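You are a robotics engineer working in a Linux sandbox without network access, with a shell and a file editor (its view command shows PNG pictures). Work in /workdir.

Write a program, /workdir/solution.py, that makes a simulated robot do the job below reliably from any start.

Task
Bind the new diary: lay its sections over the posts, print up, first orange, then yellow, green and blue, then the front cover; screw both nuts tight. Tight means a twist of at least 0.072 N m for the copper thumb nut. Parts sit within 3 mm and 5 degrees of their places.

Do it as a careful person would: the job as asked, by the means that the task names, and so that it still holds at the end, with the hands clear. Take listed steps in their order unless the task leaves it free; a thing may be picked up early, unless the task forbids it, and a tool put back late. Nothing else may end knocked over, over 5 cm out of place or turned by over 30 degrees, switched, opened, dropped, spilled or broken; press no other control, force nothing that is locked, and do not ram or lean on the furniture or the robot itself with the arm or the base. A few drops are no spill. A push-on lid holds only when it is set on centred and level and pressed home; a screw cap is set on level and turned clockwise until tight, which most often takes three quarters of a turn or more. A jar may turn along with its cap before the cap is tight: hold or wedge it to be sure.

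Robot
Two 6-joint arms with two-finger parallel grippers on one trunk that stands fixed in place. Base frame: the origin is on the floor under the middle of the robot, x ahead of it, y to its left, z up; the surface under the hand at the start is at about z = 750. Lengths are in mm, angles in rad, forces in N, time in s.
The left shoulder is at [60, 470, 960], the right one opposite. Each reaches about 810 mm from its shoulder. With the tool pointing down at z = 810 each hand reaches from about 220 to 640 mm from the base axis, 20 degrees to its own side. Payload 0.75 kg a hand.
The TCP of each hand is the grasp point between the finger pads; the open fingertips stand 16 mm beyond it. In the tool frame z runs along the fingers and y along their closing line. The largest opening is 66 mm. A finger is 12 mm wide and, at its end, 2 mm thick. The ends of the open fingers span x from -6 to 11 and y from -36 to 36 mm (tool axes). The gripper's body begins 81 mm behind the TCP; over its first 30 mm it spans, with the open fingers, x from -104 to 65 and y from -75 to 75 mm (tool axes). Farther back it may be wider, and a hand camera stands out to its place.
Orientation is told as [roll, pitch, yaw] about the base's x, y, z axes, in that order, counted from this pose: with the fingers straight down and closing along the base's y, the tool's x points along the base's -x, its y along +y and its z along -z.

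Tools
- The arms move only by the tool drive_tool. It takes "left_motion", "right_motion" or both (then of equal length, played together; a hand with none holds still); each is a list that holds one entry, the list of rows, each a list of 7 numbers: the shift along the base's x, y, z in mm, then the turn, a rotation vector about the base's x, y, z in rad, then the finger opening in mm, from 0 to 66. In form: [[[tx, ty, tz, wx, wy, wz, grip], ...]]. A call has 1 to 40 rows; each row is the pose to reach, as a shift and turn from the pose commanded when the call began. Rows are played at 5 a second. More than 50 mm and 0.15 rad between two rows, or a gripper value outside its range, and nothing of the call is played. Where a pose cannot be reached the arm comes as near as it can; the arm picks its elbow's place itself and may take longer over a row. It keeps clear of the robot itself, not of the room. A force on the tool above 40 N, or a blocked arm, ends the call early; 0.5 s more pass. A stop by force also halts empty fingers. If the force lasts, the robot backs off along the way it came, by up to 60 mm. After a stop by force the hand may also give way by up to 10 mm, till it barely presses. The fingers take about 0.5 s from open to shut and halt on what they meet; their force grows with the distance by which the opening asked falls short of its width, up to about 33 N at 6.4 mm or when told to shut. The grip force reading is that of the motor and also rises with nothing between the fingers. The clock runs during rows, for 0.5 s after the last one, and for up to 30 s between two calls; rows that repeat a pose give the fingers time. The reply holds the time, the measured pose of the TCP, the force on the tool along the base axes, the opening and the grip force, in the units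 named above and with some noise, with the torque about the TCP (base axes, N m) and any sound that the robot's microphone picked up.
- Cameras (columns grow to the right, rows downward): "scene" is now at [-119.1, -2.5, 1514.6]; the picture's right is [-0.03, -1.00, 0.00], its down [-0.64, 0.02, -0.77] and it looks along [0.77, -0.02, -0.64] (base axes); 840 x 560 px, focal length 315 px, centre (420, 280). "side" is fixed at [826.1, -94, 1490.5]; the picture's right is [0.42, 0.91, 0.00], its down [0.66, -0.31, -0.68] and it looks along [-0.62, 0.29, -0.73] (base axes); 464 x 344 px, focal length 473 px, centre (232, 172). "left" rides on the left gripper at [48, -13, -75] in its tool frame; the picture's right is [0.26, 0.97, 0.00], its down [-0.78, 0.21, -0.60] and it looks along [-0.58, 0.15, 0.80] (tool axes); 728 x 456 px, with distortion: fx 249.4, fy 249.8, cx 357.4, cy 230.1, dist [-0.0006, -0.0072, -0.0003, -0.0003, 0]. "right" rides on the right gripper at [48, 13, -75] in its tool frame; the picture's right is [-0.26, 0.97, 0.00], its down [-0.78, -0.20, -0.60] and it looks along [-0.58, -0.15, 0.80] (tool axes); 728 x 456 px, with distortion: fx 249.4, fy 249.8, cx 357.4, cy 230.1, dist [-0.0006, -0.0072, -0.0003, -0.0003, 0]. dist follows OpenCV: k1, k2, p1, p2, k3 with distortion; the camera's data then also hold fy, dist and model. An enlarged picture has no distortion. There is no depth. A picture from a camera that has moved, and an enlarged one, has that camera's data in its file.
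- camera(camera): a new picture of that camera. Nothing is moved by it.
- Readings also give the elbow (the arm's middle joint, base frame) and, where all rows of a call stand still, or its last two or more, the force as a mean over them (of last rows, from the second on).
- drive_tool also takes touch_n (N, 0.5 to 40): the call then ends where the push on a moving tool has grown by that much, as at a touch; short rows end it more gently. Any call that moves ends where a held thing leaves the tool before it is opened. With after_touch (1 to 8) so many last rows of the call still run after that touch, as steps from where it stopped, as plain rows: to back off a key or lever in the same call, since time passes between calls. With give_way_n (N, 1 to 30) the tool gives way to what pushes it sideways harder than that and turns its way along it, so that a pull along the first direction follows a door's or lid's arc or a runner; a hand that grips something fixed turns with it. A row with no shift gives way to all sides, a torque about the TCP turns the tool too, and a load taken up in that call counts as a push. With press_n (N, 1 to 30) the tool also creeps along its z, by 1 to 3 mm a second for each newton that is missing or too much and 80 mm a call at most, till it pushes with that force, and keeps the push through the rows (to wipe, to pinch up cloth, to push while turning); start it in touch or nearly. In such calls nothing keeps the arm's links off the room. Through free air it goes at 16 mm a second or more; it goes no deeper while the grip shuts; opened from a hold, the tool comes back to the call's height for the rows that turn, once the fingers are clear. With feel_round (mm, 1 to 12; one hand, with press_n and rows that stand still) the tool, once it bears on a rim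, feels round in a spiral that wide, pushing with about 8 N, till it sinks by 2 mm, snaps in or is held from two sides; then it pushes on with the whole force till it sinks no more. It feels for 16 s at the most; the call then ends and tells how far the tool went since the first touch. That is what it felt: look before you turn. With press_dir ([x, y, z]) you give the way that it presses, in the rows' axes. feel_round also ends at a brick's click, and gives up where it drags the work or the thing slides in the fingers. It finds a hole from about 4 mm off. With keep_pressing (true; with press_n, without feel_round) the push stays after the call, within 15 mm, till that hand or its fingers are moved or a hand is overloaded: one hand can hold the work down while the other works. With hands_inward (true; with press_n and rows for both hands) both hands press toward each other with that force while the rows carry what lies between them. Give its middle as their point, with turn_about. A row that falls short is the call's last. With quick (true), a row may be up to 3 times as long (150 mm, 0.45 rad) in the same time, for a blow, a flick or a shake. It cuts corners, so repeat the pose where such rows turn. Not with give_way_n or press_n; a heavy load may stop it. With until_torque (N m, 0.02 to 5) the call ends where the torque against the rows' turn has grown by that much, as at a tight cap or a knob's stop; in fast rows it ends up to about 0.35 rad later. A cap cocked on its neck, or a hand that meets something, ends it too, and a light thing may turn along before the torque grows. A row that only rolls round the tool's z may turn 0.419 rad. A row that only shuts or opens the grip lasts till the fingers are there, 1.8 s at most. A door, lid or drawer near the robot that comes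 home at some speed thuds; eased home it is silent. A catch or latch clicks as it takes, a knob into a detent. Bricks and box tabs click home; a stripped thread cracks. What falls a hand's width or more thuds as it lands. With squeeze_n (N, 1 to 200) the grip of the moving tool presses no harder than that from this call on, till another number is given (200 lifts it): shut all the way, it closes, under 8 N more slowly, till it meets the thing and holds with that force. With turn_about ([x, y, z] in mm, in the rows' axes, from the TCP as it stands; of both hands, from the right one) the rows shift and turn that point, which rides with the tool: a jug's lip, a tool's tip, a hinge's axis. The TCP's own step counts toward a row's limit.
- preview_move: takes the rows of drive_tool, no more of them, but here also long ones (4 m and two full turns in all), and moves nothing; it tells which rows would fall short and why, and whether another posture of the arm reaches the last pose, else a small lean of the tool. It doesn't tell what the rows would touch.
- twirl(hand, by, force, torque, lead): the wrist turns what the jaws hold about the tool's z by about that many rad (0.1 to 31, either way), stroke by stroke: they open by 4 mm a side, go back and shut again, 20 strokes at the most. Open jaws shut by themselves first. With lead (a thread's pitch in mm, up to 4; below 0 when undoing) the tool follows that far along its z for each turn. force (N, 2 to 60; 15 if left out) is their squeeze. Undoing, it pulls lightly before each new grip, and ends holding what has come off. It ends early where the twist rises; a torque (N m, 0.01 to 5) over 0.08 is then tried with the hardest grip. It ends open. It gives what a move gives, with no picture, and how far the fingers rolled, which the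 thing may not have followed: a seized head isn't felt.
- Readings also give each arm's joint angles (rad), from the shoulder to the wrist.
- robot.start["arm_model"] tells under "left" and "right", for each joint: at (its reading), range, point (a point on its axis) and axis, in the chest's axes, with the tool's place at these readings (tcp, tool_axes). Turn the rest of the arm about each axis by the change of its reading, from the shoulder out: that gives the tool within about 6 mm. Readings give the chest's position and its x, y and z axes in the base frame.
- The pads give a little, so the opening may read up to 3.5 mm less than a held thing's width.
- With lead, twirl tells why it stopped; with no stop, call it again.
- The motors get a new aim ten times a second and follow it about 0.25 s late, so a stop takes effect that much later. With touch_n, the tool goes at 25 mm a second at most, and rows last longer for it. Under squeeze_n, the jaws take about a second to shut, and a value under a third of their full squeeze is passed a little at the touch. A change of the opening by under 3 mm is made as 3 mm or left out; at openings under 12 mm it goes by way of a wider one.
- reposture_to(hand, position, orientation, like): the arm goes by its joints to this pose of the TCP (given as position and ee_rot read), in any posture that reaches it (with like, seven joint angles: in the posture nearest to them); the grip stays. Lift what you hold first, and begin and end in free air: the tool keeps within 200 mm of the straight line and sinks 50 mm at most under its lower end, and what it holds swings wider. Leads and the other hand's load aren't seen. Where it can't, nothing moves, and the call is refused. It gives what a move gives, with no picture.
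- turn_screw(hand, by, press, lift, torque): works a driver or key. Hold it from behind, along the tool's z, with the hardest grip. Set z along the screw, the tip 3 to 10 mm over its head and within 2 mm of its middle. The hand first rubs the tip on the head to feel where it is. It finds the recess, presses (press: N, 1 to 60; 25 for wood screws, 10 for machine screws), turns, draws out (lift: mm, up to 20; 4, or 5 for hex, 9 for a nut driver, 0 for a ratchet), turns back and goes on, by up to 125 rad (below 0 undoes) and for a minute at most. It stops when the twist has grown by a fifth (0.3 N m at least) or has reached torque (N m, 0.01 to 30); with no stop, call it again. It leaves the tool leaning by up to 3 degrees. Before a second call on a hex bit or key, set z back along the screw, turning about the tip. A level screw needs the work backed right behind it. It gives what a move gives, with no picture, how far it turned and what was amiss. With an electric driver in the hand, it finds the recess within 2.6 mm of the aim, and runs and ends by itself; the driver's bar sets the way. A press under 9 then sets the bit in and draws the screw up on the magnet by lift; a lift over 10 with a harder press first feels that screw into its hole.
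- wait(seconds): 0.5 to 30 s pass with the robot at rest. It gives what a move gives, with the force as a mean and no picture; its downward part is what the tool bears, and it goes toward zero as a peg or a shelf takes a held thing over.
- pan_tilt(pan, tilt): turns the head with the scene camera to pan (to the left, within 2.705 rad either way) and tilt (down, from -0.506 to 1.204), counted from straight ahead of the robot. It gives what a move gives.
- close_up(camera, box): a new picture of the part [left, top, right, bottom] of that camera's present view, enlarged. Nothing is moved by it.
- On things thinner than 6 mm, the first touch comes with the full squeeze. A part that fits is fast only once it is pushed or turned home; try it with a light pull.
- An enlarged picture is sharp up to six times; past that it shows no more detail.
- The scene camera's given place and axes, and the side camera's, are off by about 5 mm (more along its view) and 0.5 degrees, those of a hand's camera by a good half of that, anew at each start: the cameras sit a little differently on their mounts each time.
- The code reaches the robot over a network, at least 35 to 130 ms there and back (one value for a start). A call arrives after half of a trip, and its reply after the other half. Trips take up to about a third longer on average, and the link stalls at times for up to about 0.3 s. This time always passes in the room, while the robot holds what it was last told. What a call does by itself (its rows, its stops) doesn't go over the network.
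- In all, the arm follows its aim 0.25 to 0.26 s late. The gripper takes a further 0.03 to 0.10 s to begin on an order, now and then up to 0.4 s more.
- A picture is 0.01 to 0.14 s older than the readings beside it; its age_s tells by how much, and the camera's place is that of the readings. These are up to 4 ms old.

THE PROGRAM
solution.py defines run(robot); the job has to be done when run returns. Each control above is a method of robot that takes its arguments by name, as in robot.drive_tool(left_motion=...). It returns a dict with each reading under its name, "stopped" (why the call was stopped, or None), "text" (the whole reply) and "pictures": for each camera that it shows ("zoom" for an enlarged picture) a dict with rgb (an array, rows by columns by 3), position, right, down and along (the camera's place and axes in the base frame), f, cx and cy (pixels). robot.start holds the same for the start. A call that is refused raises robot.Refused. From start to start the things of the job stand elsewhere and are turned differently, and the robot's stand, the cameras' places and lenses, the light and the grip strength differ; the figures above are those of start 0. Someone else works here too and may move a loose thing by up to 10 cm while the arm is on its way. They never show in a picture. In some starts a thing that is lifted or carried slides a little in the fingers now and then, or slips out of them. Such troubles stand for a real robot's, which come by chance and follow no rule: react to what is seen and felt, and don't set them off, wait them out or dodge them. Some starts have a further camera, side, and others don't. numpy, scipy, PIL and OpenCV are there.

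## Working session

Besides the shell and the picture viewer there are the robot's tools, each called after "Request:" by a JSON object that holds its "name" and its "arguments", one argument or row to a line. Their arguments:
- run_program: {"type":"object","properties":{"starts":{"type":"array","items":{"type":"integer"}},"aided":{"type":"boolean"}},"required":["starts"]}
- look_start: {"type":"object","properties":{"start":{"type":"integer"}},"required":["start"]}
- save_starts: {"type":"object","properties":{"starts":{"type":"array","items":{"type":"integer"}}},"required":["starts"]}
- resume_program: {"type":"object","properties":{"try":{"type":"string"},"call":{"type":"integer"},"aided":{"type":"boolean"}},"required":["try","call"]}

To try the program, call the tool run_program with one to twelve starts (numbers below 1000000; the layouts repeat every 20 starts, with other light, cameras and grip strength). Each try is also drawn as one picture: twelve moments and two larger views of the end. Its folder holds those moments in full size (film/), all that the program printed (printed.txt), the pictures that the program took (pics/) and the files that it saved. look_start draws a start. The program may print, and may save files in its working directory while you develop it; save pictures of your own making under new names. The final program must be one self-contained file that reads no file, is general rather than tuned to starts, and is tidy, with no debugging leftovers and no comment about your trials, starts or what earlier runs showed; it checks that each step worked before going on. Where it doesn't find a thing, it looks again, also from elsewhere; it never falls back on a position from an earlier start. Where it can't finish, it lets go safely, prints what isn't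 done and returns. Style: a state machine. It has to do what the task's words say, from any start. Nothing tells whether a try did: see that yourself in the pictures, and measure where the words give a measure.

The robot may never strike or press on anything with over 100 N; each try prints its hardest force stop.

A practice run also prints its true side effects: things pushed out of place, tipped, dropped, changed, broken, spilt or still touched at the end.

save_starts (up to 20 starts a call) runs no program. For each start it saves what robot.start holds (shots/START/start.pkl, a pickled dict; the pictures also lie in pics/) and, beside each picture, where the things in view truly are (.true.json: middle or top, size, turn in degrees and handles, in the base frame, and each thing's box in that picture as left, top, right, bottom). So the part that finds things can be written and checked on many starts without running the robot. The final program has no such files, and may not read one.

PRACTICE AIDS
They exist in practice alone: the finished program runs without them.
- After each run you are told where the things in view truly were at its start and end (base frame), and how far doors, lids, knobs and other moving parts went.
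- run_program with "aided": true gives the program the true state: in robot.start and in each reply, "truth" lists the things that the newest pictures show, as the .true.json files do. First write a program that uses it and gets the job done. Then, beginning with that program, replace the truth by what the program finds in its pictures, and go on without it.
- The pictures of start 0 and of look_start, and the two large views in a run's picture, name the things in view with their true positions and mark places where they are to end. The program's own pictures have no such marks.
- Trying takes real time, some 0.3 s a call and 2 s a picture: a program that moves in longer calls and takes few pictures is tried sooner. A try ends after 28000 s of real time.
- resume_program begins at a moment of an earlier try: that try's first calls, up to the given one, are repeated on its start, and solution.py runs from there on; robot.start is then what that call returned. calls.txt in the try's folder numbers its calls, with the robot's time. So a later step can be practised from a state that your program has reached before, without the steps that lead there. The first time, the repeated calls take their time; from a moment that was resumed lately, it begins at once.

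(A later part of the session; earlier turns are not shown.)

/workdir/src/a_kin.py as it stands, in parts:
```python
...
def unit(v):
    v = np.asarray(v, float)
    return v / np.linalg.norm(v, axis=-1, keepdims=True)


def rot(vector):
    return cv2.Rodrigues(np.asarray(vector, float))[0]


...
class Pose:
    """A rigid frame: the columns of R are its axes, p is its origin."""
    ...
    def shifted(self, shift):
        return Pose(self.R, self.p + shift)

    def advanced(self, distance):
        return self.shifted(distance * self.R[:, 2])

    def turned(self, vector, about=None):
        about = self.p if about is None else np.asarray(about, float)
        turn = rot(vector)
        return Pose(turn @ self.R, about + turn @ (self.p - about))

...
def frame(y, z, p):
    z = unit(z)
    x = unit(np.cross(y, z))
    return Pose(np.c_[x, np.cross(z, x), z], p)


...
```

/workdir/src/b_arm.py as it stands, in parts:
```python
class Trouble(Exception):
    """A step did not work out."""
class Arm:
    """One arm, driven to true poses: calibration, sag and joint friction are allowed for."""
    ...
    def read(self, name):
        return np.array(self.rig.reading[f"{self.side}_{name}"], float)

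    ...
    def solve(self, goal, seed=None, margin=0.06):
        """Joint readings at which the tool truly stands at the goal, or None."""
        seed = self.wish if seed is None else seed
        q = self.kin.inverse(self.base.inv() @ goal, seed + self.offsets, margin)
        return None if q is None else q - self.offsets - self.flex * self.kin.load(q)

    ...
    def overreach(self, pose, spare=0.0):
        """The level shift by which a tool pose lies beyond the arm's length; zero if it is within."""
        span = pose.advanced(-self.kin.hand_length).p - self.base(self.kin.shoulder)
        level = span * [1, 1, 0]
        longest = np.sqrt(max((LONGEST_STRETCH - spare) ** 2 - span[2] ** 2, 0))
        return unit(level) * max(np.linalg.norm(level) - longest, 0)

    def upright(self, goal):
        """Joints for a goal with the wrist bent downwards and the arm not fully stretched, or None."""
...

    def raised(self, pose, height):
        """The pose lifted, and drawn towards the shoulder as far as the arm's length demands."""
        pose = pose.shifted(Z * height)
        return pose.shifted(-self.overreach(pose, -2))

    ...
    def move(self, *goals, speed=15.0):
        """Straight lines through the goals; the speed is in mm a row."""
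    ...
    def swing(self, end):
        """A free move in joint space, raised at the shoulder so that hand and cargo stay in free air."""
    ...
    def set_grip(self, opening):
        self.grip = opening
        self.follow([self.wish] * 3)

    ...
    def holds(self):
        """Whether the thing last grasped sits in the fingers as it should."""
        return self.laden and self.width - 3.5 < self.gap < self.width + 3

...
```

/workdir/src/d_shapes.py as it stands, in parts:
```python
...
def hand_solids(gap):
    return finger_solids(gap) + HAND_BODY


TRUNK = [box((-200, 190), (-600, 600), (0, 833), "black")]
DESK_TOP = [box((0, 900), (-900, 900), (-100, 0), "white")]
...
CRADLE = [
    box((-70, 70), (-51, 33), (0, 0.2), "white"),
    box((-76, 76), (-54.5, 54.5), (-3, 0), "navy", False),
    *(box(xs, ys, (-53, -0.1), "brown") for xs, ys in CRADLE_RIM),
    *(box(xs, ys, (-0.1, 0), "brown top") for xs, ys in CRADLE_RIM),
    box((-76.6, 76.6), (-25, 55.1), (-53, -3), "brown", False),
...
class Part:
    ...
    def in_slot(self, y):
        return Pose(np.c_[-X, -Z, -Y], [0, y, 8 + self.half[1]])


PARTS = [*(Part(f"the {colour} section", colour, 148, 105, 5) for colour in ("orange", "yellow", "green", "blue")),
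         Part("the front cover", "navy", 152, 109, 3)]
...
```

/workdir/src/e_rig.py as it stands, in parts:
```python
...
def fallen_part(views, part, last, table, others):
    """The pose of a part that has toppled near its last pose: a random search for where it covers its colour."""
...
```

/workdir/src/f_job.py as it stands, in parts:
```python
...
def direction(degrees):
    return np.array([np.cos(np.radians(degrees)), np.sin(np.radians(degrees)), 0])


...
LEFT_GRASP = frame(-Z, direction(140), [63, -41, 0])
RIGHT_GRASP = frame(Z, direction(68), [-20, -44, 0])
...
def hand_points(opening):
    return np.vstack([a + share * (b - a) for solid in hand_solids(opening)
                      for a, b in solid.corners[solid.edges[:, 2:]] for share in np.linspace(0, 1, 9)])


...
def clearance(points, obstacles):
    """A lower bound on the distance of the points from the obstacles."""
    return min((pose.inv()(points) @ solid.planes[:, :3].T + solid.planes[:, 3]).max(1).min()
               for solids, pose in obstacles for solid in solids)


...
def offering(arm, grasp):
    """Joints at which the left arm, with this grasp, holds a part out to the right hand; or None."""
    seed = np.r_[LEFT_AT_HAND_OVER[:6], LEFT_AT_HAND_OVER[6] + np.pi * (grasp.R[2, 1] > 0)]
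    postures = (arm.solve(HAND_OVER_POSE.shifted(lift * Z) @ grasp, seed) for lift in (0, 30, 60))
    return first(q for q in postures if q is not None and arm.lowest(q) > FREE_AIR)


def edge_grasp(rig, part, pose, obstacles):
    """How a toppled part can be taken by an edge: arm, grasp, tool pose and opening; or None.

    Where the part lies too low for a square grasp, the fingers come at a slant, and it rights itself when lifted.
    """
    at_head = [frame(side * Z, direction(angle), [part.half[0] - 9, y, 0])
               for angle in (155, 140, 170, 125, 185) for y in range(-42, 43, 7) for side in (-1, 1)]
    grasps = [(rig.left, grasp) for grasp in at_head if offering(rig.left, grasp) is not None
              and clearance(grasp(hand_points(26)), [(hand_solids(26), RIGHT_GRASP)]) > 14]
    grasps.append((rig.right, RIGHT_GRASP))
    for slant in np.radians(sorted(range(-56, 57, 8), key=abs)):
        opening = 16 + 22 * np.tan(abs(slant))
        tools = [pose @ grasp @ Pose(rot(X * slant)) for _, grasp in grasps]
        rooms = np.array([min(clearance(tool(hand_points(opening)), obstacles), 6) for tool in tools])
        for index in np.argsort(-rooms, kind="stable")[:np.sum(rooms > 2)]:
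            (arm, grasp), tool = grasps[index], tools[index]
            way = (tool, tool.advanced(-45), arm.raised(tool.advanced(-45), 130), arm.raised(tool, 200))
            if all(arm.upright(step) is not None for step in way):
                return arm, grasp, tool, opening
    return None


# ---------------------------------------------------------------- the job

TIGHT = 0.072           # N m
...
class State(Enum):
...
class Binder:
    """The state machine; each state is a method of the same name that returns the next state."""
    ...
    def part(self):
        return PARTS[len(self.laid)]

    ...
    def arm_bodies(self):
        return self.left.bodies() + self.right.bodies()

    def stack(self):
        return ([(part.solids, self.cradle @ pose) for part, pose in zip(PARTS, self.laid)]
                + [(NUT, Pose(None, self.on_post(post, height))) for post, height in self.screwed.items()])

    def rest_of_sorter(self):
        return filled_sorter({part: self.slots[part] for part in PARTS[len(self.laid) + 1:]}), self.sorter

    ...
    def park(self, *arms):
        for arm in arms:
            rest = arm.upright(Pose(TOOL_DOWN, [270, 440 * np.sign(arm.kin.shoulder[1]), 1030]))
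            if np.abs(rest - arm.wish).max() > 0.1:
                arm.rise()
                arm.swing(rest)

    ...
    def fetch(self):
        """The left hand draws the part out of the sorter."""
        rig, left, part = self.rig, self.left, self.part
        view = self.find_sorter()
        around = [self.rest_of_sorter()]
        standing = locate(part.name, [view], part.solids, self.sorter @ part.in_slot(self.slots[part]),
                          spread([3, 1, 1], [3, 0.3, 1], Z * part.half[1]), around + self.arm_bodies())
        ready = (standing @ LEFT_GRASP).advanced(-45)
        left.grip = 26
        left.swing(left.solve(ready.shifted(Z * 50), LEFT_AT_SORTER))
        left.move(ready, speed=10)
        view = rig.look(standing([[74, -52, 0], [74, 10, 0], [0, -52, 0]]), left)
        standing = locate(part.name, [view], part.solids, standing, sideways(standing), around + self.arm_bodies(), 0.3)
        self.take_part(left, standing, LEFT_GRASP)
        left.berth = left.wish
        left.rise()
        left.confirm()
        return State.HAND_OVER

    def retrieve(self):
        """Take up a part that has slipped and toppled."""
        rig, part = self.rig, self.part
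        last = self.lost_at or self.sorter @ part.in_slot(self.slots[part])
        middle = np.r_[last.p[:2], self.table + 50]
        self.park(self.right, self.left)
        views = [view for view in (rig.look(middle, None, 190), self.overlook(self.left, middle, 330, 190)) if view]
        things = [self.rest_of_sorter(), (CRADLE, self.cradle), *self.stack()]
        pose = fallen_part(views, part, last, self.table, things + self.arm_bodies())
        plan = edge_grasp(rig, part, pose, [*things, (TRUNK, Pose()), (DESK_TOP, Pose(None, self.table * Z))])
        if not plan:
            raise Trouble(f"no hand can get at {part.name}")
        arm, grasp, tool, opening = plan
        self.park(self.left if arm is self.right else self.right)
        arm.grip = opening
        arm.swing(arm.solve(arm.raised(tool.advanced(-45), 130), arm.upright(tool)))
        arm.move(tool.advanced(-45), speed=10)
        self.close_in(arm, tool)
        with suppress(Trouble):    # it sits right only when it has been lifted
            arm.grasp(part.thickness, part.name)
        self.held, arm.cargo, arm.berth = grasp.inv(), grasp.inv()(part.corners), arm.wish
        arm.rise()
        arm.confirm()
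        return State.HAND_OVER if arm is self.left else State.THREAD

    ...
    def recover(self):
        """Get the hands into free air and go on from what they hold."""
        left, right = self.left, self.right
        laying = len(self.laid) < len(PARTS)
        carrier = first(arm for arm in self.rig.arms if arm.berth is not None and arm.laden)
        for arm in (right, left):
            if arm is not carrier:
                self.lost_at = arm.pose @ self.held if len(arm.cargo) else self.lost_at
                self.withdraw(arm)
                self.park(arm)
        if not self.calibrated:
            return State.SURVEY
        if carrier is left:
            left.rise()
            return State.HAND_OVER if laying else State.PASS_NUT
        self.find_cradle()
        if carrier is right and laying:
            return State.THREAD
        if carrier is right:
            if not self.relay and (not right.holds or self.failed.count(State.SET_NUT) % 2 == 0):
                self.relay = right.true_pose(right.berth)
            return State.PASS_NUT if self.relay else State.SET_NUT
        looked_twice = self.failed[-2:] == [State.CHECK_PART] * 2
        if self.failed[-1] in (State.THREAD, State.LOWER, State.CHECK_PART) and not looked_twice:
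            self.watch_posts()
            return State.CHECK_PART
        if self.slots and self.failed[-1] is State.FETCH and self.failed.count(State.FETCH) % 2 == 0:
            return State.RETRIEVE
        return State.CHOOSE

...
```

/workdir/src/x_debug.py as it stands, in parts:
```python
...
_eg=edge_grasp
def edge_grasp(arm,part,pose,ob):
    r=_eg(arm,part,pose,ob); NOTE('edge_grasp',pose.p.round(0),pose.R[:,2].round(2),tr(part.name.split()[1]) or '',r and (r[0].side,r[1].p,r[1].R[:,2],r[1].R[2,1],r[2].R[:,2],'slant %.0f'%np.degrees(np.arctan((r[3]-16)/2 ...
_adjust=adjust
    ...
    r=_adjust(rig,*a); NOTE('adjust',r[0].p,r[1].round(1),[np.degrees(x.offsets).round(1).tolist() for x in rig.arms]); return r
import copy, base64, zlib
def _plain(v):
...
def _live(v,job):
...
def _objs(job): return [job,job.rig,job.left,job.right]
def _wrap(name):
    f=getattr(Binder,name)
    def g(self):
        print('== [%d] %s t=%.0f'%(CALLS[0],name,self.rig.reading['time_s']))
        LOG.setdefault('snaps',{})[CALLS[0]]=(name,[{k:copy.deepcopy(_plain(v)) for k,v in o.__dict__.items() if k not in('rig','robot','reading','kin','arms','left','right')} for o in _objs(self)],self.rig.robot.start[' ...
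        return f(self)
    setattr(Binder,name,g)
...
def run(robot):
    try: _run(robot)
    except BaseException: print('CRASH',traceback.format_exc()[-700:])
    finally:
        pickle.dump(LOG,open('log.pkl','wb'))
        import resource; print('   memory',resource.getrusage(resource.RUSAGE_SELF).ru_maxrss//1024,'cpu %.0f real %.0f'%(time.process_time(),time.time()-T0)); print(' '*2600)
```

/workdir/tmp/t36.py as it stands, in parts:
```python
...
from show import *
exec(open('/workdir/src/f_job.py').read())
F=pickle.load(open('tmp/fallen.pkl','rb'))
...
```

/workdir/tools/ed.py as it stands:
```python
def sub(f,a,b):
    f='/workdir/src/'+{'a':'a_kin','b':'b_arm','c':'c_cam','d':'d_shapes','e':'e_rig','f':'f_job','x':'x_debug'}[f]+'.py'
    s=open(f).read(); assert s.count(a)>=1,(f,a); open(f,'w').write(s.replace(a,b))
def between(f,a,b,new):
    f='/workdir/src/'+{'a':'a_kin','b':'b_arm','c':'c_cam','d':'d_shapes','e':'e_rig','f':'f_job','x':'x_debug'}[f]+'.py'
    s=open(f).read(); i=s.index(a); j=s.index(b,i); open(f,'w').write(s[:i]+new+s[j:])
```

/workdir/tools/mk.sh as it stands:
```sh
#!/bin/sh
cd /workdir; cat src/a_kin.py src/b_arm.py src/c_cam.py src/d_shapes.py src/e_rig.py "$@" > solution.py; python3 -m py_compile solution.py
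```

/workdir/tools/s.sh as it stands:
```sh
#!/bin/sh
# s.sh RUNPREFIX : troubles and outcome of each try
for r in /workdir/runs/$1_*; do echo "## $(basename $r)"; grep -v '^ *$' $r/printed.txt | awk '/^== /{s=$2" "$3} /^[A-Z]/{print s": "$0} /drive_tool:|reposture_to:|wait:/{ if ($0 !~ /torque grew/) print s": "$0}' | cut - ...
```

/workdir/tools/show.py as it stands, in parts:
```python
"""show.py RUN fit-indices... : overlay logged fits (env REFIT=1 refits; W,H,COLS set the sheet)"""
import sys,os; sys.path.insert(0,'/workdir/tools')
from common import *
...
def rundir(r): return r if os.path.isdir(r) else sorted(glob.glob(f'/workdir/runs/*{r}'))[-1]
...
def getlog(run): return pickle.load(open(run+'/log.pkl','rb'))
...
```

```bash
cd /workdir && cat src/c_cam.py
```

```text
# ---------------------------------------------------------------- pictures

GAMMA = 2.2


def ramp(values, low, high):
    return np.clip((values - low) / (high - low), 0, 1)


def sample(image, pixels):
    grid = np.asarray(pixels, np.float32)
    flat = cv2.remap(image, grid.reshape(-1, grid.shape[-2], 2), None, cv2.INTER_LINEAR,
                     borderMode=cv2.BORDER_REPLICATE)
    return flat.reshape(grid.shape[:-1] + image.shape[2:])


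def colour_cast(rgb):
    """The tint of a camera, taken from the bright, nearly grey parts of a picture."""
    pixels = rgb[::3, ::3].reshape(-1, 3).astype(float)
    pixels = pixels[(pixels.max(1) < 248) & (pixels.min(1) > 0.7 * pixels.max(1))]
    if len(pixels) < 100:
        return np.ones(3)
    bright = np.median(pixels[pixels.min(1) >= 0.7 * np.percentile(pixels.min(1), 97)], axis=0)
    return bright / bright.mean()


class View:
    """A picture with its pinhole camera; `pose` has x right, y down and z along the view."""

    def __init__(self, picture, cast, scale=1.0):
        self.f, self.centre = scale * picture["f"], scale * np.array([picture["cx"], picture["cy"]]) - 0.5
        self.pose = frame(picture["down"], picture["along"], picture["position"])
        self.rgb = cv2.resize(np.ascontiguousarray(picture["rgb"], np.uint8), None, fx=scale, fy=scale,
                              interpolation=cv2.INTER_AREA)
        self.size = np.array(self.rgb.shape[1::-1])
        self.light = cv2.GaussianBlur((self.rgb / np.float32(255)) ** GAMMA, (0, 0), 0.7)
        smooth = cv2.GaussianBlur(self.rgb / cast.astype(np.float32), (0, 0), 0.8)
        self.hue, self.chroma, value = cv2.split(cv2.cvtColor(smooth, cv2.COLOR_RGB2HSV))
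        self.value = value / max(np.percentile(value[::4, ::4], 95), 120)
        self.masks = {}

    def project(self, points):
        local = self.pose.inv()(points)
        return self.centre + self.f * local[..., :2] / np.maximum(local[..., 2:], 1e-3)

    def shows(self, pixels, border=4):
        return np.all((pixels > border) & (pixels < self.size - 1 - border), axis=-1)

    def rays(self, pixels):
        flat = (np.asarray(pixels, float) - self.centre) / self.f
        return unit(np.concatenate([flat, np.ones_like(flat[..., :1])], -1) @ self.pose.R.T)

    def on_level(self, pixels, height):
        rays = self.rays(pixels)
        return self.pose.p + rays * (height - self.pose.p[2]) / rays[..., 2:]

    def mask(self, colour, blur=0.0):
        """How much each pixel looks like the named colour, from 0 to 1."""
        if (colour, blur) not in self.masks:
            if blur:
                mask = cv2.GaussianBlur(self.mask(colour), (0, 0), blur)
            else:
                (hue, sure, out), chroma, value = PALETTE[colour.split()[0]]
                mask = ramp(np.abs((self.hue - hue + 180) % 360 - 180), out, sure)
                for channel, (a, b, c, d) in ((self.chroma, chroma), (self.value, value)):
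                    mask = mask * ramp(channel, a, b) * ramp(channel, d, c)
            self.masks[colour, blur] = mask.astype(np.float32)
        return self.masks[colour, blur]


# Hue (middle, sure within, out beyond), then saturation and brightness (from, full, full, to).
PALETTE = {
    "white": ((0, 181, 182), (-1, 0, 0.2, 0.33), (0.35, 0.55, 8, 9)),
    "orange": ((24, 9, 15), (0.5, 0.66, 1, 2), (0.12, 0.22, 8, 9)),
    "yellow": ((53, 10, 17), (0.35, 0.55, 1, 2), (0.12, 0.22, 8, 9)),
    "green": ((115, 32, 45), (0.18, 0.3, 1, 2), (0.12, 0.22, 8, 9)),
    "blue": ((211, 10, 18), (0.3, 0.45, 1, 2), (0.2, 0.32, 8, 9)),
    "navy": ((235, 25, 70), (0.03, 0.16, 1, 2), (-1, 0, 0.38, 0.55)),
    "brown": ((20, 16, 30), (0.14, 0.26, 0.6, 0.75), (-1, 0, 0.6, 0.85)),
    "wood": ((30, 10, 18), (0.3, 0.45, 0.75, 0.9), (-1, 0, 0.8, 1.0)),
    "copper": ((20, 12, 20), (0.25, 0.42, 1, 2), (0.1, 0.2, 8, 9)),
    "black": ((0, 181, 182), (-1, 0, 0.45, 0.7), (-1, 0, 0.28, 0.42)),
}
# Reflections and shadows turn these grey, so any edge counts for them.
GLOSSY = ("brown", "brown top", "navy", "navy top")


# ---------------------------------------------------------------- fitting shapes to pictures

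class Solid:
    """A convex piece of one colour; only traced pieces give edges to fit, all of them hide others."""

    def __init__(self, corners, colour, traced=True):
        self.corners, self.colour, self.traced = np.array(corners, float), colour, traced
        hull = ConvexHull(self.corners)
        self.faces = hull.equations
        self.planes = np.unique(self.faces.round(6), axis=0)
        self.edges = np.array([(a, b, *np.delete(hull.simplices[a], k))
                               for a in range(len(self.faces)) for k, b in enumerate(hull.neighbors[a]) if a < b])

    def distance(self, eye, rays):
        """How far each ray travels before it meets the piece."""
        slope = rays @ self.planes[:, :3].T
        slope[np.abs(slope) < 1e-9] = 1e-9
        reach = -(self.planes[:, :3] @ eye + self.planes[:, 3]) / slope
        enter, leave = np.where(slope < 0, reach, 0).max(1), np.where(slope > 0, reach, np.inf).min(1)
        return np.where((enter < leave) & (enter > 0), enter, np.inf)

    def silhouette(self, eye):
        """Close points along the outline seen from the eye, with their tangents and inward normals."""
        facing = self.faces[:, :3] @ eye + self.faces[:, 3] > 0
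        rows = [np.zeros((0, 9))]
        for _, _, i, j in self.edges[facing[self.edges[:, 0]] != facing[self.edges[:, 1]]]:
            a, b = self.corners[i], self.corners[j]
            length = np.linalg.norm(b - a)
            inward = unit(np.cross(a - eye, b - a))
            inward *= np.sign(inward @ (self.corners.mean(0) - a))
            trim = min(3.0, 0.15 * length)
            along = np.arange(trim, length - trim, 0.25)[:, None] / length
            rows.append(np.c_[a + along * (b - a), np.tile(np.r_[(b - a) / length, inward], (len(along), 1))])
        return np.split(np.vstack(rows), 3, axis=1)


def first_hit(view, pixels, bodies):
    """Distance and colour of the nearest modelled piece behind each pixel."""
    rays = view.rays(pixels)
    nearest, colours = np.full(len(rays), np.inf), np.full(len(rays), "", "U12")
    for solids, pose in bodies:
        eye, local = pose.inv()(view.pose.p), rays @ pose.R
        for solid in solids:
            distance = solid.distance(eye, local)
            colours[distance < nearest] = solid.colour
            nearest = np.minimum(nearest, distance)
    return nearest, colours


class Outline:
    """The colour borders that a body at a given pose shows in one view."""

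    def __init__(self, view, solids, pose, others, spacing):
        self.view = view
        rows, colours = [np.zeros((0, 7))], []
        for solid in (s for s in solids if s.traced):
            points, tangents, inward = solid.silhouette(pose.inv()(view.pose.p))
            pixels = view.project(pose(points))
            run = view.project(pose(points + 0.25 * tangents)) - pixels
            length = np.linalg.norm(run, axis=1) * view.shows(pixels)
            keep = np.diff(np.cumsum(length) // spacing, prepend=0) > 0
            normals = unit(run[keep] @ [[0, 1], [-1, 0]])
            side = view.project(pose(points[keep] + 0.25 * inward[keep])) - pixels[keep]
            normals *= np.sign(np.sum(normals * side, axis=1, keepdims=True))
            rows.append(np.c_[points[keep], pixels[keep], normals])
            colours += [solid.colour] * keep.sum()
        points, pixels, normals = np.split(np.vstack(rows), [3, 5], axis=1)
        colours, bodies = np.array(colours, "U12"), [(solids, pose), *others]
        reach = np.linalg.norm(pose(points) - view.pose.p, axis=1)
        (_, inner), (depth, edge), (_, near), (_, far) = (
            first_hit(view, pixels + step * normals, bodies) for step in (2.5, 0.2, -0.2, -2.5))
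        keep = (inner == colours) & (edge == colours) & (depth > reach - 4) & (near != colours) & (far != colours)
        self.points, self.normals, self.colours = points[keep], normals[keep], colours[keep]
        self.plain = (near == far)[keep]

    def slopes(self, pose):
        """Pixels of inward movement of each point for a small step of the body."""
        world = pose(self.points)
        here = self.view.project(world)
        shift = np.stack([np.sum((self.view.project(world + 0.01 * axis) - here) * self.normals, axis=1) / 0.01
                          for axis in (X, Y, Z)], axis=1)
        return np.c_[shift, np.cross(world - pose.p, shift)]

    def lookup(self, pixels, blur=0.0):
        """Each point's own colour mask at pixels[..., point, :]."""
        values = np.zeros(pixels.shape[:-1], np.float32)
        for colour in set(self.colours):
            own = self.colours == colour
            values[..., own] = sample(self.view.mask(colour, blur), pixels[..., own, :])
        return values

    def contrast(self, turns, shifts, scale):
        """Summed colour step across the outline, for each of many poses."""
        pixels = self.view.project(self.points @ turns.transpose(0, 2, 1) + shifts[:, None])
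        step = scale * self.normals
        return (self.lookup(pixels + step, 0.6 * scale) - self.lookup(pixels - step, 0.6 * scale)).sum(1)

    def measure(self, pose, width):
        """Inward offset of the picture's edge from each point, and how clear that edge is."""
        if not len(self.points):
            return np.zeros(0), np.zeros(0)
        offsets = np.arange(-width - 2, width + 2.1, 0.5)
        pixels = self.view.project(pose(self.points)) + offsets[:, None, None] * self.normals
        light, mask = sample(self.view.light, pixels), self.lookup(pixels)
        light *= 255 / GAMMA * (light.mean(0) + 0.004) ** (1 / GAMMA - 1)
        slope = np.linalg.norm(light[6:-2] - light[2:-6], axis=-1)
        step, offsets = np.maximum(mask[8:] - mask[:-8], 0.35 * np.isin(self.colours, GLOSSY)), offsets[4:-4]
        peaks = (slope[1:-1] >= slope[:-2]) & (slope[1:-1] > slope[2:])
        merit = peaks * np.sqrt(slope[1:-1]) * step[1:-1] / (1 + (offsets[1:-1, None] / width) ** 2)
        best, each = merit.argmax(0) + 1, np.arange(len(self.points))
        a, b, c = slope[best - 1, each], slope[best, each], slope[best + 1, each]
        fine = np.clip(0.25 * (c - a) / np.maximum(2 * b - a - c, 1e-3), -0.5, 0.5)
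        return offsets[best] + fine, (merit.max(0) > 0) * ramp(step[best, each], 0.08, 0.4) * ramp(b, 3, 12)


def spread(shift, turn, lever=(0, 0, 0), axes=np.eye(3)):
    """Covariance of a pose: shifts in mm, and turns in degrees about a point `lever` short of the origin."""
    modes = np.zeros((6, 6))
    modes[:3, :3] = (axes * shift).T
    modes[3:, 3:] = (axes * np.radians(turn)).T
    modes[3:, :3] = np.cross(modes[3:, 3:], lever)
    return modes.T @ modes + np.diag([1e-4] * 3 + [1e-8] * 3)


class Fit:
    """The pose of a body that best explains its edges in the views, near a guess with a known spread."""

    def __init__(self, views, solids, guess, prior, others=(), spacing=5.0):
        self.views, self.solids, self.others, self.spacing = views, solids, others, spacing
        self.guess, self.stiffness = guess, np.linalg.inv(prior)
        self.pose, self.quality, self.support, self.covariance = guess, 0.0, 0.0, prior
        results = [self.refine(pose, (5.0, 3.0, 2.5)) for pose in self.search(prior)]
        if results:
            results.append(self.refine(guess, (2.5, 2.5, 2.5)))
            _, self.pose, self.quality, self.support, self.covariance = max(results, key=lambda r: r[0])

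    def outlines(self, pose, thinning=1.0):
        return [Outline(view, self.solids, pose, self.others, self.spacing * thinning) for view in self.views]

    def search(self, prior):
        """Coarse to fine random search on blurred colour masks; returns the best few distinct poses."""
        random = np.random.default_rng(0)
        outlines = self.outlines(self.guess)
        thinning = max(1.0, sum(len(o.points) for o in outlines) / 160)
        slopes = np.vstack([o.slopes(self.guess) for o in outlines])
        if len(slopes) < 6:
            return []
        metric = slopes.T @ slopes / len(slopes)
        roam = np.sqrt(np.trace(metric @ prior))
        kept, scatter = np.zeros((1, 6)), 1.5 * prior
        for scale in [s for s in (12.0, 8.0, 5.0, 5.0, 3.0, 3.0, 2.0) if s < max(0.6 * roam, 2.5)]:
            steps = np.vstack([kept, kept[random.integers(len(kept), size=1800)]
                               + random.standard_normal((1800, 6)) @ np.linalg.cholesky(scatter).T])
            turns = Rotation.from_rotvec(steps[:, 3:]).as_matrix() @ self.guess.R
            outlines = self.outlines(self.guess.stepped(kept[0]), thinning)
            score = sum(o.contrast(turns, self.guess.p + steps[:, :3], scale) for o in outlines)
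            score = score / max(sum(len(o.points) for o in outlines), 1)
            steps = steps[np.argsort(0.002 * np.sum(steps @ self.stiffness * steps, axis=1) - score)]
            kept = []
            while len(steps) and len(kept) < 16:
                kept.append(steps[0])
                apart = steps - steps[0]
                steps = steps[np.sum(apart @ metric * apart, axis=1) > (0.8 * scale) ** 2]
            kept, scatter = np.array(kept), np.linalg.inv(4 * self.stiffness + 8 * metric / scale ** 2)
        return [self.guess.stepped(step) for step in kept[:2]]

    def refine(self, pose, widths):
        """Robust least squares on the edges, to a fraction of a pixel."""
        for width in widths:
            outlines = self.outlines(pose)
            slopes = np.vstack([o.slopes(pose) for o in outlines])
            offsets, clear = np.hstack([o.measure(pose, width) for o in outlines])
            trust = clear * np.where(np.hstack([o.plain for o in outlines]), 1.0, 0.3)
            away, step = self.guess.step_to(pose), np.zeros(6)
            for tolerance in (width, 1.5, 1.0, 0.7, 0.7):
                weight = 0.5 * trust / (1 + ((offsets - slopes @ step) / tolerance) ** 2) ** 2
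                normal = slopes.T @ (weight[:, None] * slopes) + self.stiffness
                step = np.linalg.solve(normal, slopes.T @ (weight * offsets) - self.stiffness @ away)
            pose = pose.stepped(step)
        support = np.sum(clear * ramp(np.abs(offsets - slopes @ step), 1.6, 0.8))
        away = self.guess.step_to(pose)
        quality = support / max(len(offsets), 6)
        return quality - 0.002 * away @ self.stiffness @ away, pose, quality, support, np.linalg.inv(normal)
```

```bash
cd /workdir && cat runs/04[3-7]_*/printed.txt | grep -E "\] grasp " | awk '{printf "%s %.1f\n",$3,$4}' | sort | uniq -c | sort -k2,2 -k3,3n | awk '{printf "%s:%s×%s  ",$2,$3,$1}'; echo; cat tools/ed.py
```

```text
left:1.8×1  left:1.9×6  left:2.0×4  left:2.1×3  left:3.9×18  left:4.0×37  left:4.1×20  left:4.2×20  left:4.3×2  left:7.8×1  left:18.6×1  left:18.7×1  left:18.8×4  left:18.9×4  left:19.2×1  right:1.9×5  right:2.0×3  right:2.1×1  right:3.9×7  right:4.0×17  right:4.1×16  right:4.2×12  right:6.7×1  right:18.5×39  right:18.6×10  right:18.7×32  right:18.8×74  right:18.9×21  right:19.0×8  right:19.1×10  right:19.2×4  right:27.8×6  
def sub(f,a,b):
    f='/workdir/src/'+{'a':'a_kin','b':'b_arm','c':'c_cam','d':'d_shapes','e':'e_rig','f':'f_job','x':'x_debug'}[f]+'.py'
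    s=open(f).read(); assert s.count(a)>=1,(f,a); open(f,'w').write(s.replace(a,b))
def between(f,a,b,new):
    f='/workdir/src/'+{'a':'a_kin','b':'b_arm','c':'c_cam','d':'d_shapes','e':'e_rig','f':'f_job','x':'x_debug'}[f]+'.py'
    s=open(f).read(); i=s.index(a); j=s.index(b,i); open(f,'w').write(s[:i]+new+s[j:])
```

```bash
cd /workdir && cp -r src tmp/keep/src_v7 && PYTHONPATH=tools python3 - <<'EOF'
from ed import *
sub('b',"self.width - 3.5 < self.gap < self.width + 3","self.width - 3.5 < self.gap < 1.1 * self.width + 0.7")
sub('b','''    def raised(self, pose, height):''','''    def setting_out(self, *poses):
        """Upright joints at the first pose from which the arm can go on through the others, or None."""
        start = q = self.upright(poses[0])
        for pose in poses[1:]:
            q = None if q is None or self.overreach(pose, -4).any() else self.solve(pose, q)
        return None if q is None else start

    def raised(self, pose, height):''')
between('f','''def edge_grasp(''','''# ---------------------------------------------------------------- the job''','''def edge_grasp(rig, part, pose, obstacles):
    """How a toppled part can be taken by an edge: arm, joints to set out from, grasp, tool pose and opening.

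    Where the part lies too low for a square grasp, the fingers come at a slant, and it rights itself when lifted.
    """
    at_head = [frame(side * Z, direction(angle), [part.half[0] - 9, y, 0])
               for angle in (155, 140, 170, 125, 185) for y in range(-42, 43, 7) for side in (-1, 1)]
    grasps = [(rig.left, grasp) for grasp in at_head if offering(rig.left, grasp) is not None
              and clearance(grasp(hand_points(26)), [(hand_solids(26), RIGHT_GRASP)]) > 14]
    grasps.append((rig.right, RIGHT_GRASP))
    for slant in np.radians(sorted(range(-56, 57, 8), key=abs)):
        opening = 16 + 22 * np.tan(abs(slant))
        closing = np.unique(np.vstack([hand_points(gap) for gap in np.arange(opening, part.thickness, -8)]), axis=0)
        tools = [pose @ grasp @ Pose(rot(X * slant)) for _, grasp in grasps]
        rooms = np.array([min(clearance(tool(closing), obstacles), 6) for tool in tools])
        for index in np.argsort(-rooms, kind="stable")[:np.sum(rooms > 2)]:
            (arm, grasp), tool, ready = grasps[index], tools[index], tools[index].advanced(-45)
            q = arm.setting_out(arm.raised(ready, 130), ready, tool, arm.raised(tool, 100), arm.raised(tool, 200))
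            if q is not None:
                return arm, q, grasp, tool, opening
    raise Trouble(f"no hand can get at {part.name}")


''')
between('f','''        plan = edge_grasp(rig''','''        arm.move(tool.advanced(-45), speed=10)''','''        things += [(TRUNK, Pose()), (DESK_TOP, Pose(None, self.table * Z))]
        arm, q, grasp, tool, opening = edge_grasp(rig, part, pose, things)
        self.park(self.left if arm is self.right else self.right)
        arm.grip = opening
        arm.swing(q)
''')
sub('f','''around + self.arm_bodies())
        ready = (standing @ LEFT_GRASP)''','''around + self.arm_bodies())
        if abs(standing.R[2, 2]) > 0.26:
            return State.RETRIEVE
        ready = (standing @ LEFT_GRASP)''')
sub('f','''        if self.slots and self.failed[-1] is State.FETCH and self.failed.count(State.FETCH) % 2 == 0:
            return State.RETRIEVE''','''        if self.slots and self.failed[-1] is State.FETCH and self.failed[-2:-1] and self.lost_at:
            return State.RETRIEVE''')
sub('x',"r and (r[0].side,r[1].p,r[1].R[:,2],r[1].R[2,1],r[2].R[:,2],'slant %.0f'%np.degrees(np.arctan((r[3]-16)/22)))","r[0].side,r[1].round(1),r[2].p,r[2].R[:,2],r[2].R[2,1],r[3].R[:,2],'slant %.0f'%np.degrees(np.arctan((r[4]-16)/22))")
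EOF
cat > tmp/t37.py <<'EOF'
import sys,re,time,types; sys.path.insert(0,'/workdir/tools')
from show import *
exec(open('/workdir/src/f_job.py').read())
exec(open('/workdir/src/x_debug.py').read().split('import copy, base64, zlib')[1].split('def _wrap')[0])
for s,call,p,n in ((322,180,[384,41,825],[0.02,-.67,.74]),(326,205,[415,134,824],[-0.08,-.67,.74]),(329,177,[401,73,824],[-0.03,-.66,.75])):
    log=getlog(rundir('047_start%d'%s)); name,states,model=log['snaps'][call]
    st=dict(start(0)); st['arm_model']=model
    job=Binder(types.SimpleNamespace(start=st))
    for o,d in zip(_objs(job),states): o.__dict__.update(_live(d,job))
    x=-job.sorter.R[:,0]; z=unit(n); y=unit(np.cross(z,x)); pose=Pose(np.c_[np.cross(y,z),y,z],p)
    things=[job.rest_of_sorter(),(CRADLE,job.cradle),*job.stack(),(TRUNK,Pose()),(DESK_TOP,Pose(None,750*Z))]
    t=time.time()
    try:
        arm,q,g,tool,op=edge_grasp(job.rig,job.part,pose,things)
    except Trouble as e: print(s,e); continue
    print(s,arm.side,q.round(2),g.p,g.R[:,2],g.R[2,1],op,time.time()-t)
    for w in (tool.advanced(-45),tool,arm.raised(tool,100),arm.raised(tool,200)):
        q=arm.solve(w,q); print('   ',q.round(2))
    print('   ',offering(arm,g).round(2))
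EOF
head -20 tools/show.py; python3 tmp/t37.py
```

```text
"""show.py RUN fit-indices... : overlay logged fits (env REFIT=1 refits; W,H,COLS set the sheet)"""
import sys,os; sys.path.insert(0,'/workdir/tools')
from common import *
for f in ['a_kin','b_arm','c_cam','d_shapes','e_rig']: exec(open(f'/workdir/src/{f}.py').read())
def rundir(r): return r if os.path.isdir(r) else sorted(glob.glob(f'/workdir/runs/*{r}'))[-1]
import functools
@functools.lru_cache(4)
def getlog(run): return pickle.load(open(run+'/log.pkl','rb'))
def picfile(run,n):
    ns=[v[0] for v in getlog(run)['views']]; fs=sorted(glob.glob(run+'/pics/*_zoom.png'),key=lambda f:int(os.path.basename(f).split('_')[0]))
    return fs[len(fs)-len(ns)+ns.index(n)]
def getview(run,n,pose=None,cast=None):
    if pose is None: pose,cast=[(v[2],v[3]) for v in getlog(run)['views'] if v[0]==n][0]
    pic=loadpic(picfile(run,n)); e=[v for v in getlog(run)['views'] if v[0]==n][0]
    v=View(pic,cast,e[5]/pic['f'] if len(e)>5 else 1.0); v.pose=Pose(*pose); return v
def getfit(run,F):
    S=lambda ss:[Solid(*s) for s in ss]
    return [getview(run,*v) for v in F['views']],S(F['solids']),Pose(*F['guess']),F['prior'],[(S(s),Pose(*p)) for s,p in F['others']]
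if __name__=='__main__':
    run=rundir(sys.argv[1]); log=pickle.load(open(run+'/log.pkl','rb')); ims=[];lab=[]
322 left [ 1.23  0.14  0.    1.88 -0.72  0.59  2.14] [65. 28.  0.] [-0.57  0.82  0.  ] -1.0 22.308398486693775 3.2252140045166016
    [ 1.23  0.41  0.    2.01 -1.34  0.4   2.84]
    [ 1.18  0.55  0.    1.9  -1.44  0.37  2.92]
    [ 1.18  0.32  0.    1.86 -0.89  0.46  2.31]
    [ 1.18  0.17  0.    1.71 -0.57  0.68  1.93]
    [ 0.87  0.27  0.    1.76  0.66  0.66 -1.09]
326 left [ 1.01 -0.07  0.    2.09 -0.44  0.55  1.56] [65. 28.  0.] [-0.57  0.82  0.  ] -1.0 25.795031076787797 4.697302341461182
    [ 1.01  0.23  0.    2.25 -1.31  0.22  2.49]
    [ 0.98  0.38  0.    2.17 -1.65  0.19  2.81]
    [ 0.98  0.13  0.    2.1  -0.62  0.35  1.75]
    [ 0.98 -0.03  0.    1.93 -0.35  0.65  1.43]
    [ 0.89  0.28  0.    1.76  0.6   0.68 -1.07]
329 left [ 1.26  0.1   0.    1.91 -0.9   0.85  2.32] [65.  0.  0.] [-0.77  0.64  0.  ] -1.0 25.795031076787797 4.758181095123291
    [ 1.26  0.37  0.    2.05 -1.29  0.67  2.85]
    [ 1.19  0.49  0.    1.98 -1.4   0.62  2.92]
    [ 1.19  0.26  0.    1.92 -1.04  0.71  2.47]
    [ 1.19  0.12  0.    1.76 -0.8   0.9   2.12]
    [ 0.82  0.22  0.    1.87  1.1   0.64 -1.5 ]
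```

```bash
cd /workdir && PYTHONPATH=tools python3 - <<'EOF'
from ed import *
sub('f','''        if self.slots and self.failed[-1] is State.FETCH and self.failed[-2:-1] and self.lost_at:
            return State.RETRIEVE
        return State.CHOOSE''','''        return State.RETRIEVE if lost_before and self.failed[-1] is State.FETCH else State.CHOOSE''')
sub('f','''        laying = len(self.laid) < len(PARTS)
        carrier''','''        laying, lost_before = len(self.laid) < len(PARTS), self.lost_at is not None
        carrier''')
sub('f','''        if abs(standing.R[2, 2]) > 0.26:''','''        if self.lost_at and abs(standing.R[2, 2]) > 0.26:''')
sub('f','''        last = self.lost_at or self.sorter @ part.in_slot(self.slots[part])
        middle = np.r_[last.p[:2], self.table + 50]''','''        middle = np.r_[self.lost_at.p[:2], self.table + 50]''')
sub('f',"fallen_part(views, part, last,","fallen_part(views, part, self.lost_at,")
EOF
cat > tmp/n24.py <<'EOF'

def _run(robot):
    job=Binder(robot); rnd=np.random.default_rng(int(abs(job.right.read('position')[0])*10)); done=set(); orig=Arm.rise
    def rise(a):
        k=len(job.laid)
        if a is not job.left or k>4 or k in done or not len(a.cargo): return orig(a)
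        done.add(k)
        if k<4 and rnd.random()<0.5: return orig(a)
        s={1:-1,2:1}.get(k,rnd.choice([-1,1])); start=a.goal; print('DROP',job.part.name,s)
        a.move(a.raised(start,40),speed=5); a.move(a.raised(start,60).shifted(Y*s*6).turned(-X*s*0.06).shifted(Y*s*5)); a.set_grip(16)
        raise Trouble('dropped')
    Arm.rise=rise; Binder.find_nut=lambda self:State.FINISH; Binder.slide_cradle=lambda self:State.FINISH; job.run()
EOF
tools/mk.sh src/f_job.py src/x_debug.py tmp/n24.py
```

```text
(no output)
```

Request:
{"name": "run_program", "arguments": {
  "starts": [322,325,326,329],
  "aided": true
}}

```text
start 322: the program ran to its end; ended at 856 s after 398 calls; force stops 0; side effects: none; picture: runs/048_start322/film.png
truly, at the start (base frame, mm): orange diary section middle [391.0, 43.0, 810.0], turned -88.0 degrees; yellow diary section middle [388.0, 157.0, 810.0], turned -88.0 degrees; green diary section middle [392.0, 5.0, 810.0], turned -88.0 degrees; blue diary section middle [389.0, 119.0, 810.0], turned -88.0 degrees; front cover middle [390.0, 81.0, 812.0], turned 92.0 degrees; copper thumb nut middle [371.0, -92.0, 755.0], turned 29.0 degrees; copper thumb nut middle [328.0, -67.0, 755.0], turned -160.0 degrees; letter sorter middle [390.0, 81.0, 770.0], turned -88.0 degrees; back cover middle [405.0, -197.0, 816.0], turned -90.0 degrees; binding cradle middle [405.0, -196.0, 776.0], turned -90.0 degrees; red travel brush middle [377.0, 348.0, 811.0], turned -90.0 degrees; blue travel brush middle [433.0, 348.0, 811.0], turned -90.0 degrees; ink pad lid middle [584.0, 100.0, 765.0], turned to -0.0 degrees (shut 0.0, open 175.0); ink pad middle [585.0, 100.0, 756.0], turned -90.0 degrees; brush holder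 middle [405.0, 348.0, 753.0], turned -90.0 degrees; rubber stamp middle [610.0, -10.0, 781.0], turned -59.0 degrees
truly, at the end (base frame, mm): orange diary section middle [405.0, -195.0, 805.0], turned -90.0 degrees; yellow diary section middle [405.0, -195.0, 810.0], turned -90.0 degrees; green diary section middle [405.0, -194.0, 815.0], turned -90.0 degrees; blue diary section middle [406.0, -194.0, 820.0], turned -90.0 degrees; front cover middle [404.0, -197.0, 824.0], turned -90.0 degrees; copper thumb nut middle [371.0, -92.0, 755.0], turned 29.0 degrees; copper thumb nut middle [328.0, -67.0, 755.0], turned -160.0 degrees; red travel brush middle [377.0, 348.0, 811.0], turned -90.0 degrees; blue travel brush middle [433.0, 348.0, 811.0], turned -90.0 degrees; mixing dish middle [385.0, 453.0, 748.0], turned -90.0 degrees; brush holder middle [405.0, 348.0, 753.0], turned -90.0 degrees; back cover middle [405.0, -197.0, 816.0], turned -90.0 degrees; steel water pot middle [520.0, 413.0, 757.0], turned -90.0 degrees; binding cradle middle [405.0, -196.0, 776.0], turned -90.0 degrees; water pot lid middle [520.0, 338.0, 745.0], turned -90.0 degrees; pencil middle [555.0, -470.0, 754.0], turned -87.0 degrees
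truly, parts that move: ink pad lid turns from 0 (shut) to 175 (open) degrees: -0 at the start, -0 to -0 on the way, -0 at the end; paint tin lid turns from 0 (shut) to 115 (open) degrees: -0 at the start, -0 to -0 on the way, -0 at the end

start 325: the program ran to its end; ended at 1150 s after 537 calls; force stops 0; side effects: none; picture: runs/048_start325/film.png
truly, at the start (base frame, mm): orange diary section middle [455.0, 172.0, 810.0], turned -90.0 degrees; yellow diary section middle [455.0, 286.0, 810.0], turned -90.0 degrees; green diary section middle [455.0, 134.0, 810.0], turned -90.0 degrees; blue diary section middle [455.0, 248.0, 810.0], turned -90.0 degrees; front cover middle [455.0, 210.0, 812.0], turned 90.0 degrees; copper thumb nut middle [348.0, 286.0, 755.0], turned 15.0 degrees; copper thumb nut middle [570.0, 218.0, 755.0], turned 26.0 degrees; back cover middle [455.0, -47.0, 816.0], turned -90.0 degrees; red travel brush middle [427.0, 498.0, 811.0], turned -90.0 degrees; blue travel brush middle [483.0, 498.0, 811.0], turned -90.0 degrees; binding cradle middle [455.0, -46.0, 776.0], turned -90.0 degrees; brush holder middle [455.0, 498.0, 753.0], turned -90.0 degrees; letter sorter middle [455.0, 210.0, 770.0], turned -90.0 degrees; water pot lid middle [570.0, 488.0, 745.0], turned -90.0 degrees; steel water pot middle [570.0, 563.0, 757.0], turned -90.0 degrees; ink pad lid middle [634.0, 250.0, 765.0], turned to -0.0 degrees (shut 0.0, open 175.0)
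truly, at the end (base frame, mm): orange diary section middle [456.0, -44.0, 805.0], turned -90.0 degrees; yellow diary section middle [456.0, -44.0, 810.0], turned -90.0 degrees; green diary section middle [455.0, -45.0, 815.0], turned -90.0 degrees; blue diary section middle [456.0, -44.0, 820.0], turned -90.0 degrees; front cover middle [454.0, -47.0, 824.0], turned -90.0 degrees; copper thumb nut middle [348.0, 286.0, 755.0], turned 15.0 degrees; copper thumb nut middle [570.0, 218.0, 755.0], turned 26.0 degrees; red travel brush middle [427.0, 498.0, 811.0], turned -90.0 degrees; blue travel brush middle [483.0, 498.0, 811.0], turned -90.0 degrees; brush holder middle [455.0, 498.0, 753.0], turned -90.0 degrees; mixing dish middle [435.0, 603.0, 748.0], turned -90.0 degrees; letter sorter middle [454.0, 208.0, 770.0], turned -90.0 degrees; water pot lid middle [570.0, 488.0, 745.0], turned -90.0 degrees; steel water pot middle [570.0, 563.0, 757.0], turned -90.0 degrees
truly, parts that move: ink pad lid turns from 0 (shut) to 175 (open) degrees: -0 at the start, -0 to -0 on the way, -0 at the end; paint tin lid turns from 0 (shut) to 115 (open) degrees: -0 at the start, -0 to -0 on the way, -0 at the end

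start 326: the program ran to its end; ended at 974 s after 468 calls; force stops 0; side effects: none; picture: runs/048_start326/film.png
truly, at the start (base frame, mm): orange diary section middle [420.0, 137.0, 810.0], turned -97.0 degrees; yellow diary section middle [434.0, 250.0, 810.0], turned -97.0 degrees; green diary section middle [416.0, 99.0, 810.0], turned -97.0 degrees; blue diary section middle [429.0, 212.0, 810.0], turned -97.0 degrees; front cover middle [425.0, 175.0, 812.0], turned 83.0 degrees; copper thumb nut middle [429.0, 3.0, 755.0], turned -152.0 degrees; copper thumb nut middle [382.0, 34.0, 755.0], turned 89.0 degrees; letter sorter middle [425.0, 175.0, 770.0], turned -97.0 degrees; red travel brush middle [427.0, 448.0, 811.0], turned -90.0 degrees; back cover middle [455.0, -97.0, 816.0], turned -90.0 degrees; blue travel brush middle [483.0, 448.0, 811.0], turned -90.0 degrees; binding cradle middle [455.0, -96.0, 776.0], turned -90.0 degrees; brush holder middle [455.0, 448.0, 753.0], turned -90.0 degrees; ink pad lid middle [634.0, 200.0, 765.0], turned to -0.0 degrees (shut 0.0, open 175.0); ink pad middle [635.0, 200.0, 756.0], turned -90.0 degrees; rubber stamp middle [660.0, 90.0, 781.0], turned -59.0 degrees
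truly, at the end (base frame, mm): orange diary section middle [455.0, -95.0, 805.0], turned -90.0 degrees; yellow diary section middle [455.0, -95.0, 810.0], turned -90.0 degrees; green diary section middle [455.0, -95.0, 815.0], turned -90.0 degrees; blue diary section middle [455.0, -95.0, 820.0], turned -90.0 degrees; front cover middle [455.0, -98.0, 824.0], turned -90.0 degrees; copper thumb nut middle [429.0, 3.0, 755.0], turned -152.0 degrees; copper thumb nut middle [382.0, 34.0, 755.0], turned 89.0 degrees; red travel brush middle [427.0, 448.0, 811.0], turned -90.0 degrees; blue travel brush middle [483.0, 448.0, 811.0], turned -90.0 degrees; brush holder middle [455.0, 448.0, 753.0], turned -90.0 degrees; mixing dish middle [435.0, 553.0, 748.0], turned -90.0 degrees; letter sorter middle [421.0, 192.0, 770.0], turned -92.0 degrees; water pot lid middle [570.0, 438.0, 745.0], turned -90.0 degrees; steel water pot middle [570.0, 513.0, 757.0], turned -90.0 degrees; pencil middle [605.0, -370.0, 754.0], turned -87.0 degrees
truly, parts that move: ink pad lid turns from 0 (shut) to 175 (open) degrees: -0 at the start, -0 to -0 on the way, -0 at the end; paint tin lid turns from 0 (shut) to 115 (open) degrees: -0 at the start, -0 to -0 on the way, -0 at the end

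start 329: the program ran to its end; ended at 991 s after 450 calls; force stops 0; side effects: none; picture: runs/048_start329/film.png
truly, at the start (base frame, mm): orange diary section middle [406.0, 71.0, 810.0], turned -93.0 degrees; yellow diary section middle [411.0, 185.0, 810.0], turned -93.0 degrees; green diary section middle [404.0, 33.0, 810.0], turned -93.0 degrees; blue diary section middle [409.0, 147.0, 810.0], turned -93.0 degrees; front cover middle [407.0, 109.0, 812.0], turned 87.0 degrees; copper thumb nut middle [287.0, -124.0, 755.0], turned -159.0 degrees; copper thumb nut middle [538.0, 35.0, 755.0], turned 110.0 degrees; back cover middle [405.0, -147.0, 816.0], turned -90.0 degrees; binding cradle middle [405.0, -146.0, 776.0], turned -90.0 degrees; letter sorter middle [407.0, 109.0, 770.0], turned -93.0 degrees; red travel brush middle [377.0, 398.0, 811.0], turned -90.0 degrees; blue travel brush middle [433.0, 398.0, 811.0], turned -90.0 degrees; swatch card middle [582.0, -75.0, 750.0], turned -79.0 degrees; january card middle [574.0, -205.0, 750.0], turned -98.0 degrees; brush holder middle [405.0, 398.0, 753.0], turned -90.0 degrees; rubber stamp middle [610.0, 40.0, 781.0], turned -59.0 degrees
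truly, at the end (base frame, mm): orange diary section middle [404.0, -145.0, 805.0], turned -90.0 degrees; yellow diary section middle [404.0, -145.0, 810.0], turned -90.0 degrees; green diary section middle [404.0, -144.0, 815.0], turned -90.0 degrees; blue diary section middle [405.0, -144.0, 820.0], turned -90.0 degrees; front cover middle [404.0, -147.0, 824.0], turned -90.0 degrees; copper thumb nut middle [287.0, -124.0, 755.0], turned -159.0 degrees; copper thumb nut middle [538.0, 35.0, 755.0], turned 110.0 degrees; red travel brush middle [377.0, 398.0, 811.0], turned -90.0 degrees; blue travel brush middle [433.0, 398.0, 811.0], turned -90.0 degrees; brush holder middle [405.0, 398.0, 753.0], turned -90.0 degrees; mixing dish middle [385.0, 503.0, 748.0], turned -90.0 degrees; steel water pot middle [520.0, 463.0, 757.0], turned -90.0 degrees; water pot lid middle [520.0, 388.0, 745.0], turned -90.0 degrees; back cover middle [405.0, -147.0, 816.0], turned -90.0 degrees; pencil middle [555.0, -420.0, 754.0], turned -87.0 degrees; binding cradle middle [405.0, -146.0, 776.0], turned -90.0 degrees
truly, parts that move: ink pad lid turns from 0 (shut) to 175 (open) degrees: -0 at the start, -0 to -0 on the way, -0 at the end; paint tin lid turns from 0 (shut) to 115 (open) degrees: -0 at the start, -0 to -0 on the way, -0 at the end
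```

```bash
cd /workdir && tools/s.sh 048; cp -r src tmp/keep/src_v8; tools/mk.sh src/f_job.py src/x_debug.py
```

```text
## 048_start322
[166] fetch: DROP the green section 1
[166] fetch: FETCH: dropped
[298] fetch: DROP the front cover 1
[298] fetch: FETCH: dropped
[318] fetch: FETCH: the front cover is not where it was expected
[396] finish: Not done: the near nut is not on its post; the far nut is not on its post.
## 048_start325
[44] fetch: DROP the orange section 1
[44] fetch: FETCH: dropped
[141] fetch: DROP the yellow section -1
[141] fetch: FETCH: dropped
[224] fetch: DROP the green section 1
[224] fetch: FETCH: dropped
[321] fetch: DROP the blue section 1
[321] fetch: FETCH: dropped
[347] fetch: FETCH: the sorter is not where it was expected
[355] retrieve: RETRIEVE: no hand can get at the blue section
[362] fetch: FETCH: the sorter is not where it was expected
[438] fetch: DROP the front cover -1
[438] fetch: FETCH: dropped
[456] fetch: FETCH: the sorter is not where it was expected
[535] finish: Not done: the near nut is not on its post; the far nut is not on its post.
## 048_start326
[109] fetch: DROP the yellow section -1
[109] fetch: FETCH: dropped
[193] fetch: DROP the green section 1
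[193] fetch: FETCH: dropped
[347] fetch: DROP the front cover -1
[347] fetch: FETCH: dropped
[365] fetch: FETCH: the sorter is not where it was expected
[466] finish: Not done: the near nut is not on its post; the far nut is not on its post.
## 048_start329
[100] fetch: DROP the yellow section -1
[100] fetch: FETCH: dropped
[170] fetch: DROP the green section 1
[170] fetch: FETCH: dropped
[188] fetch: FETCH: the sorter is not where it was expected
[261] fetch: DROP the blue section 1
[261] fetch: FETCH: dropped
[279] fetch: FETCH: the blue section is not where it was expected
[357] fetch: DROP the front cover -1
[357] fetch: FETCH: dropped
[375] fetch: FETCH: the sorter is not where it was expected
[448] finish: Not done: the near nut is not on its post; the far nut is not on its post.
```

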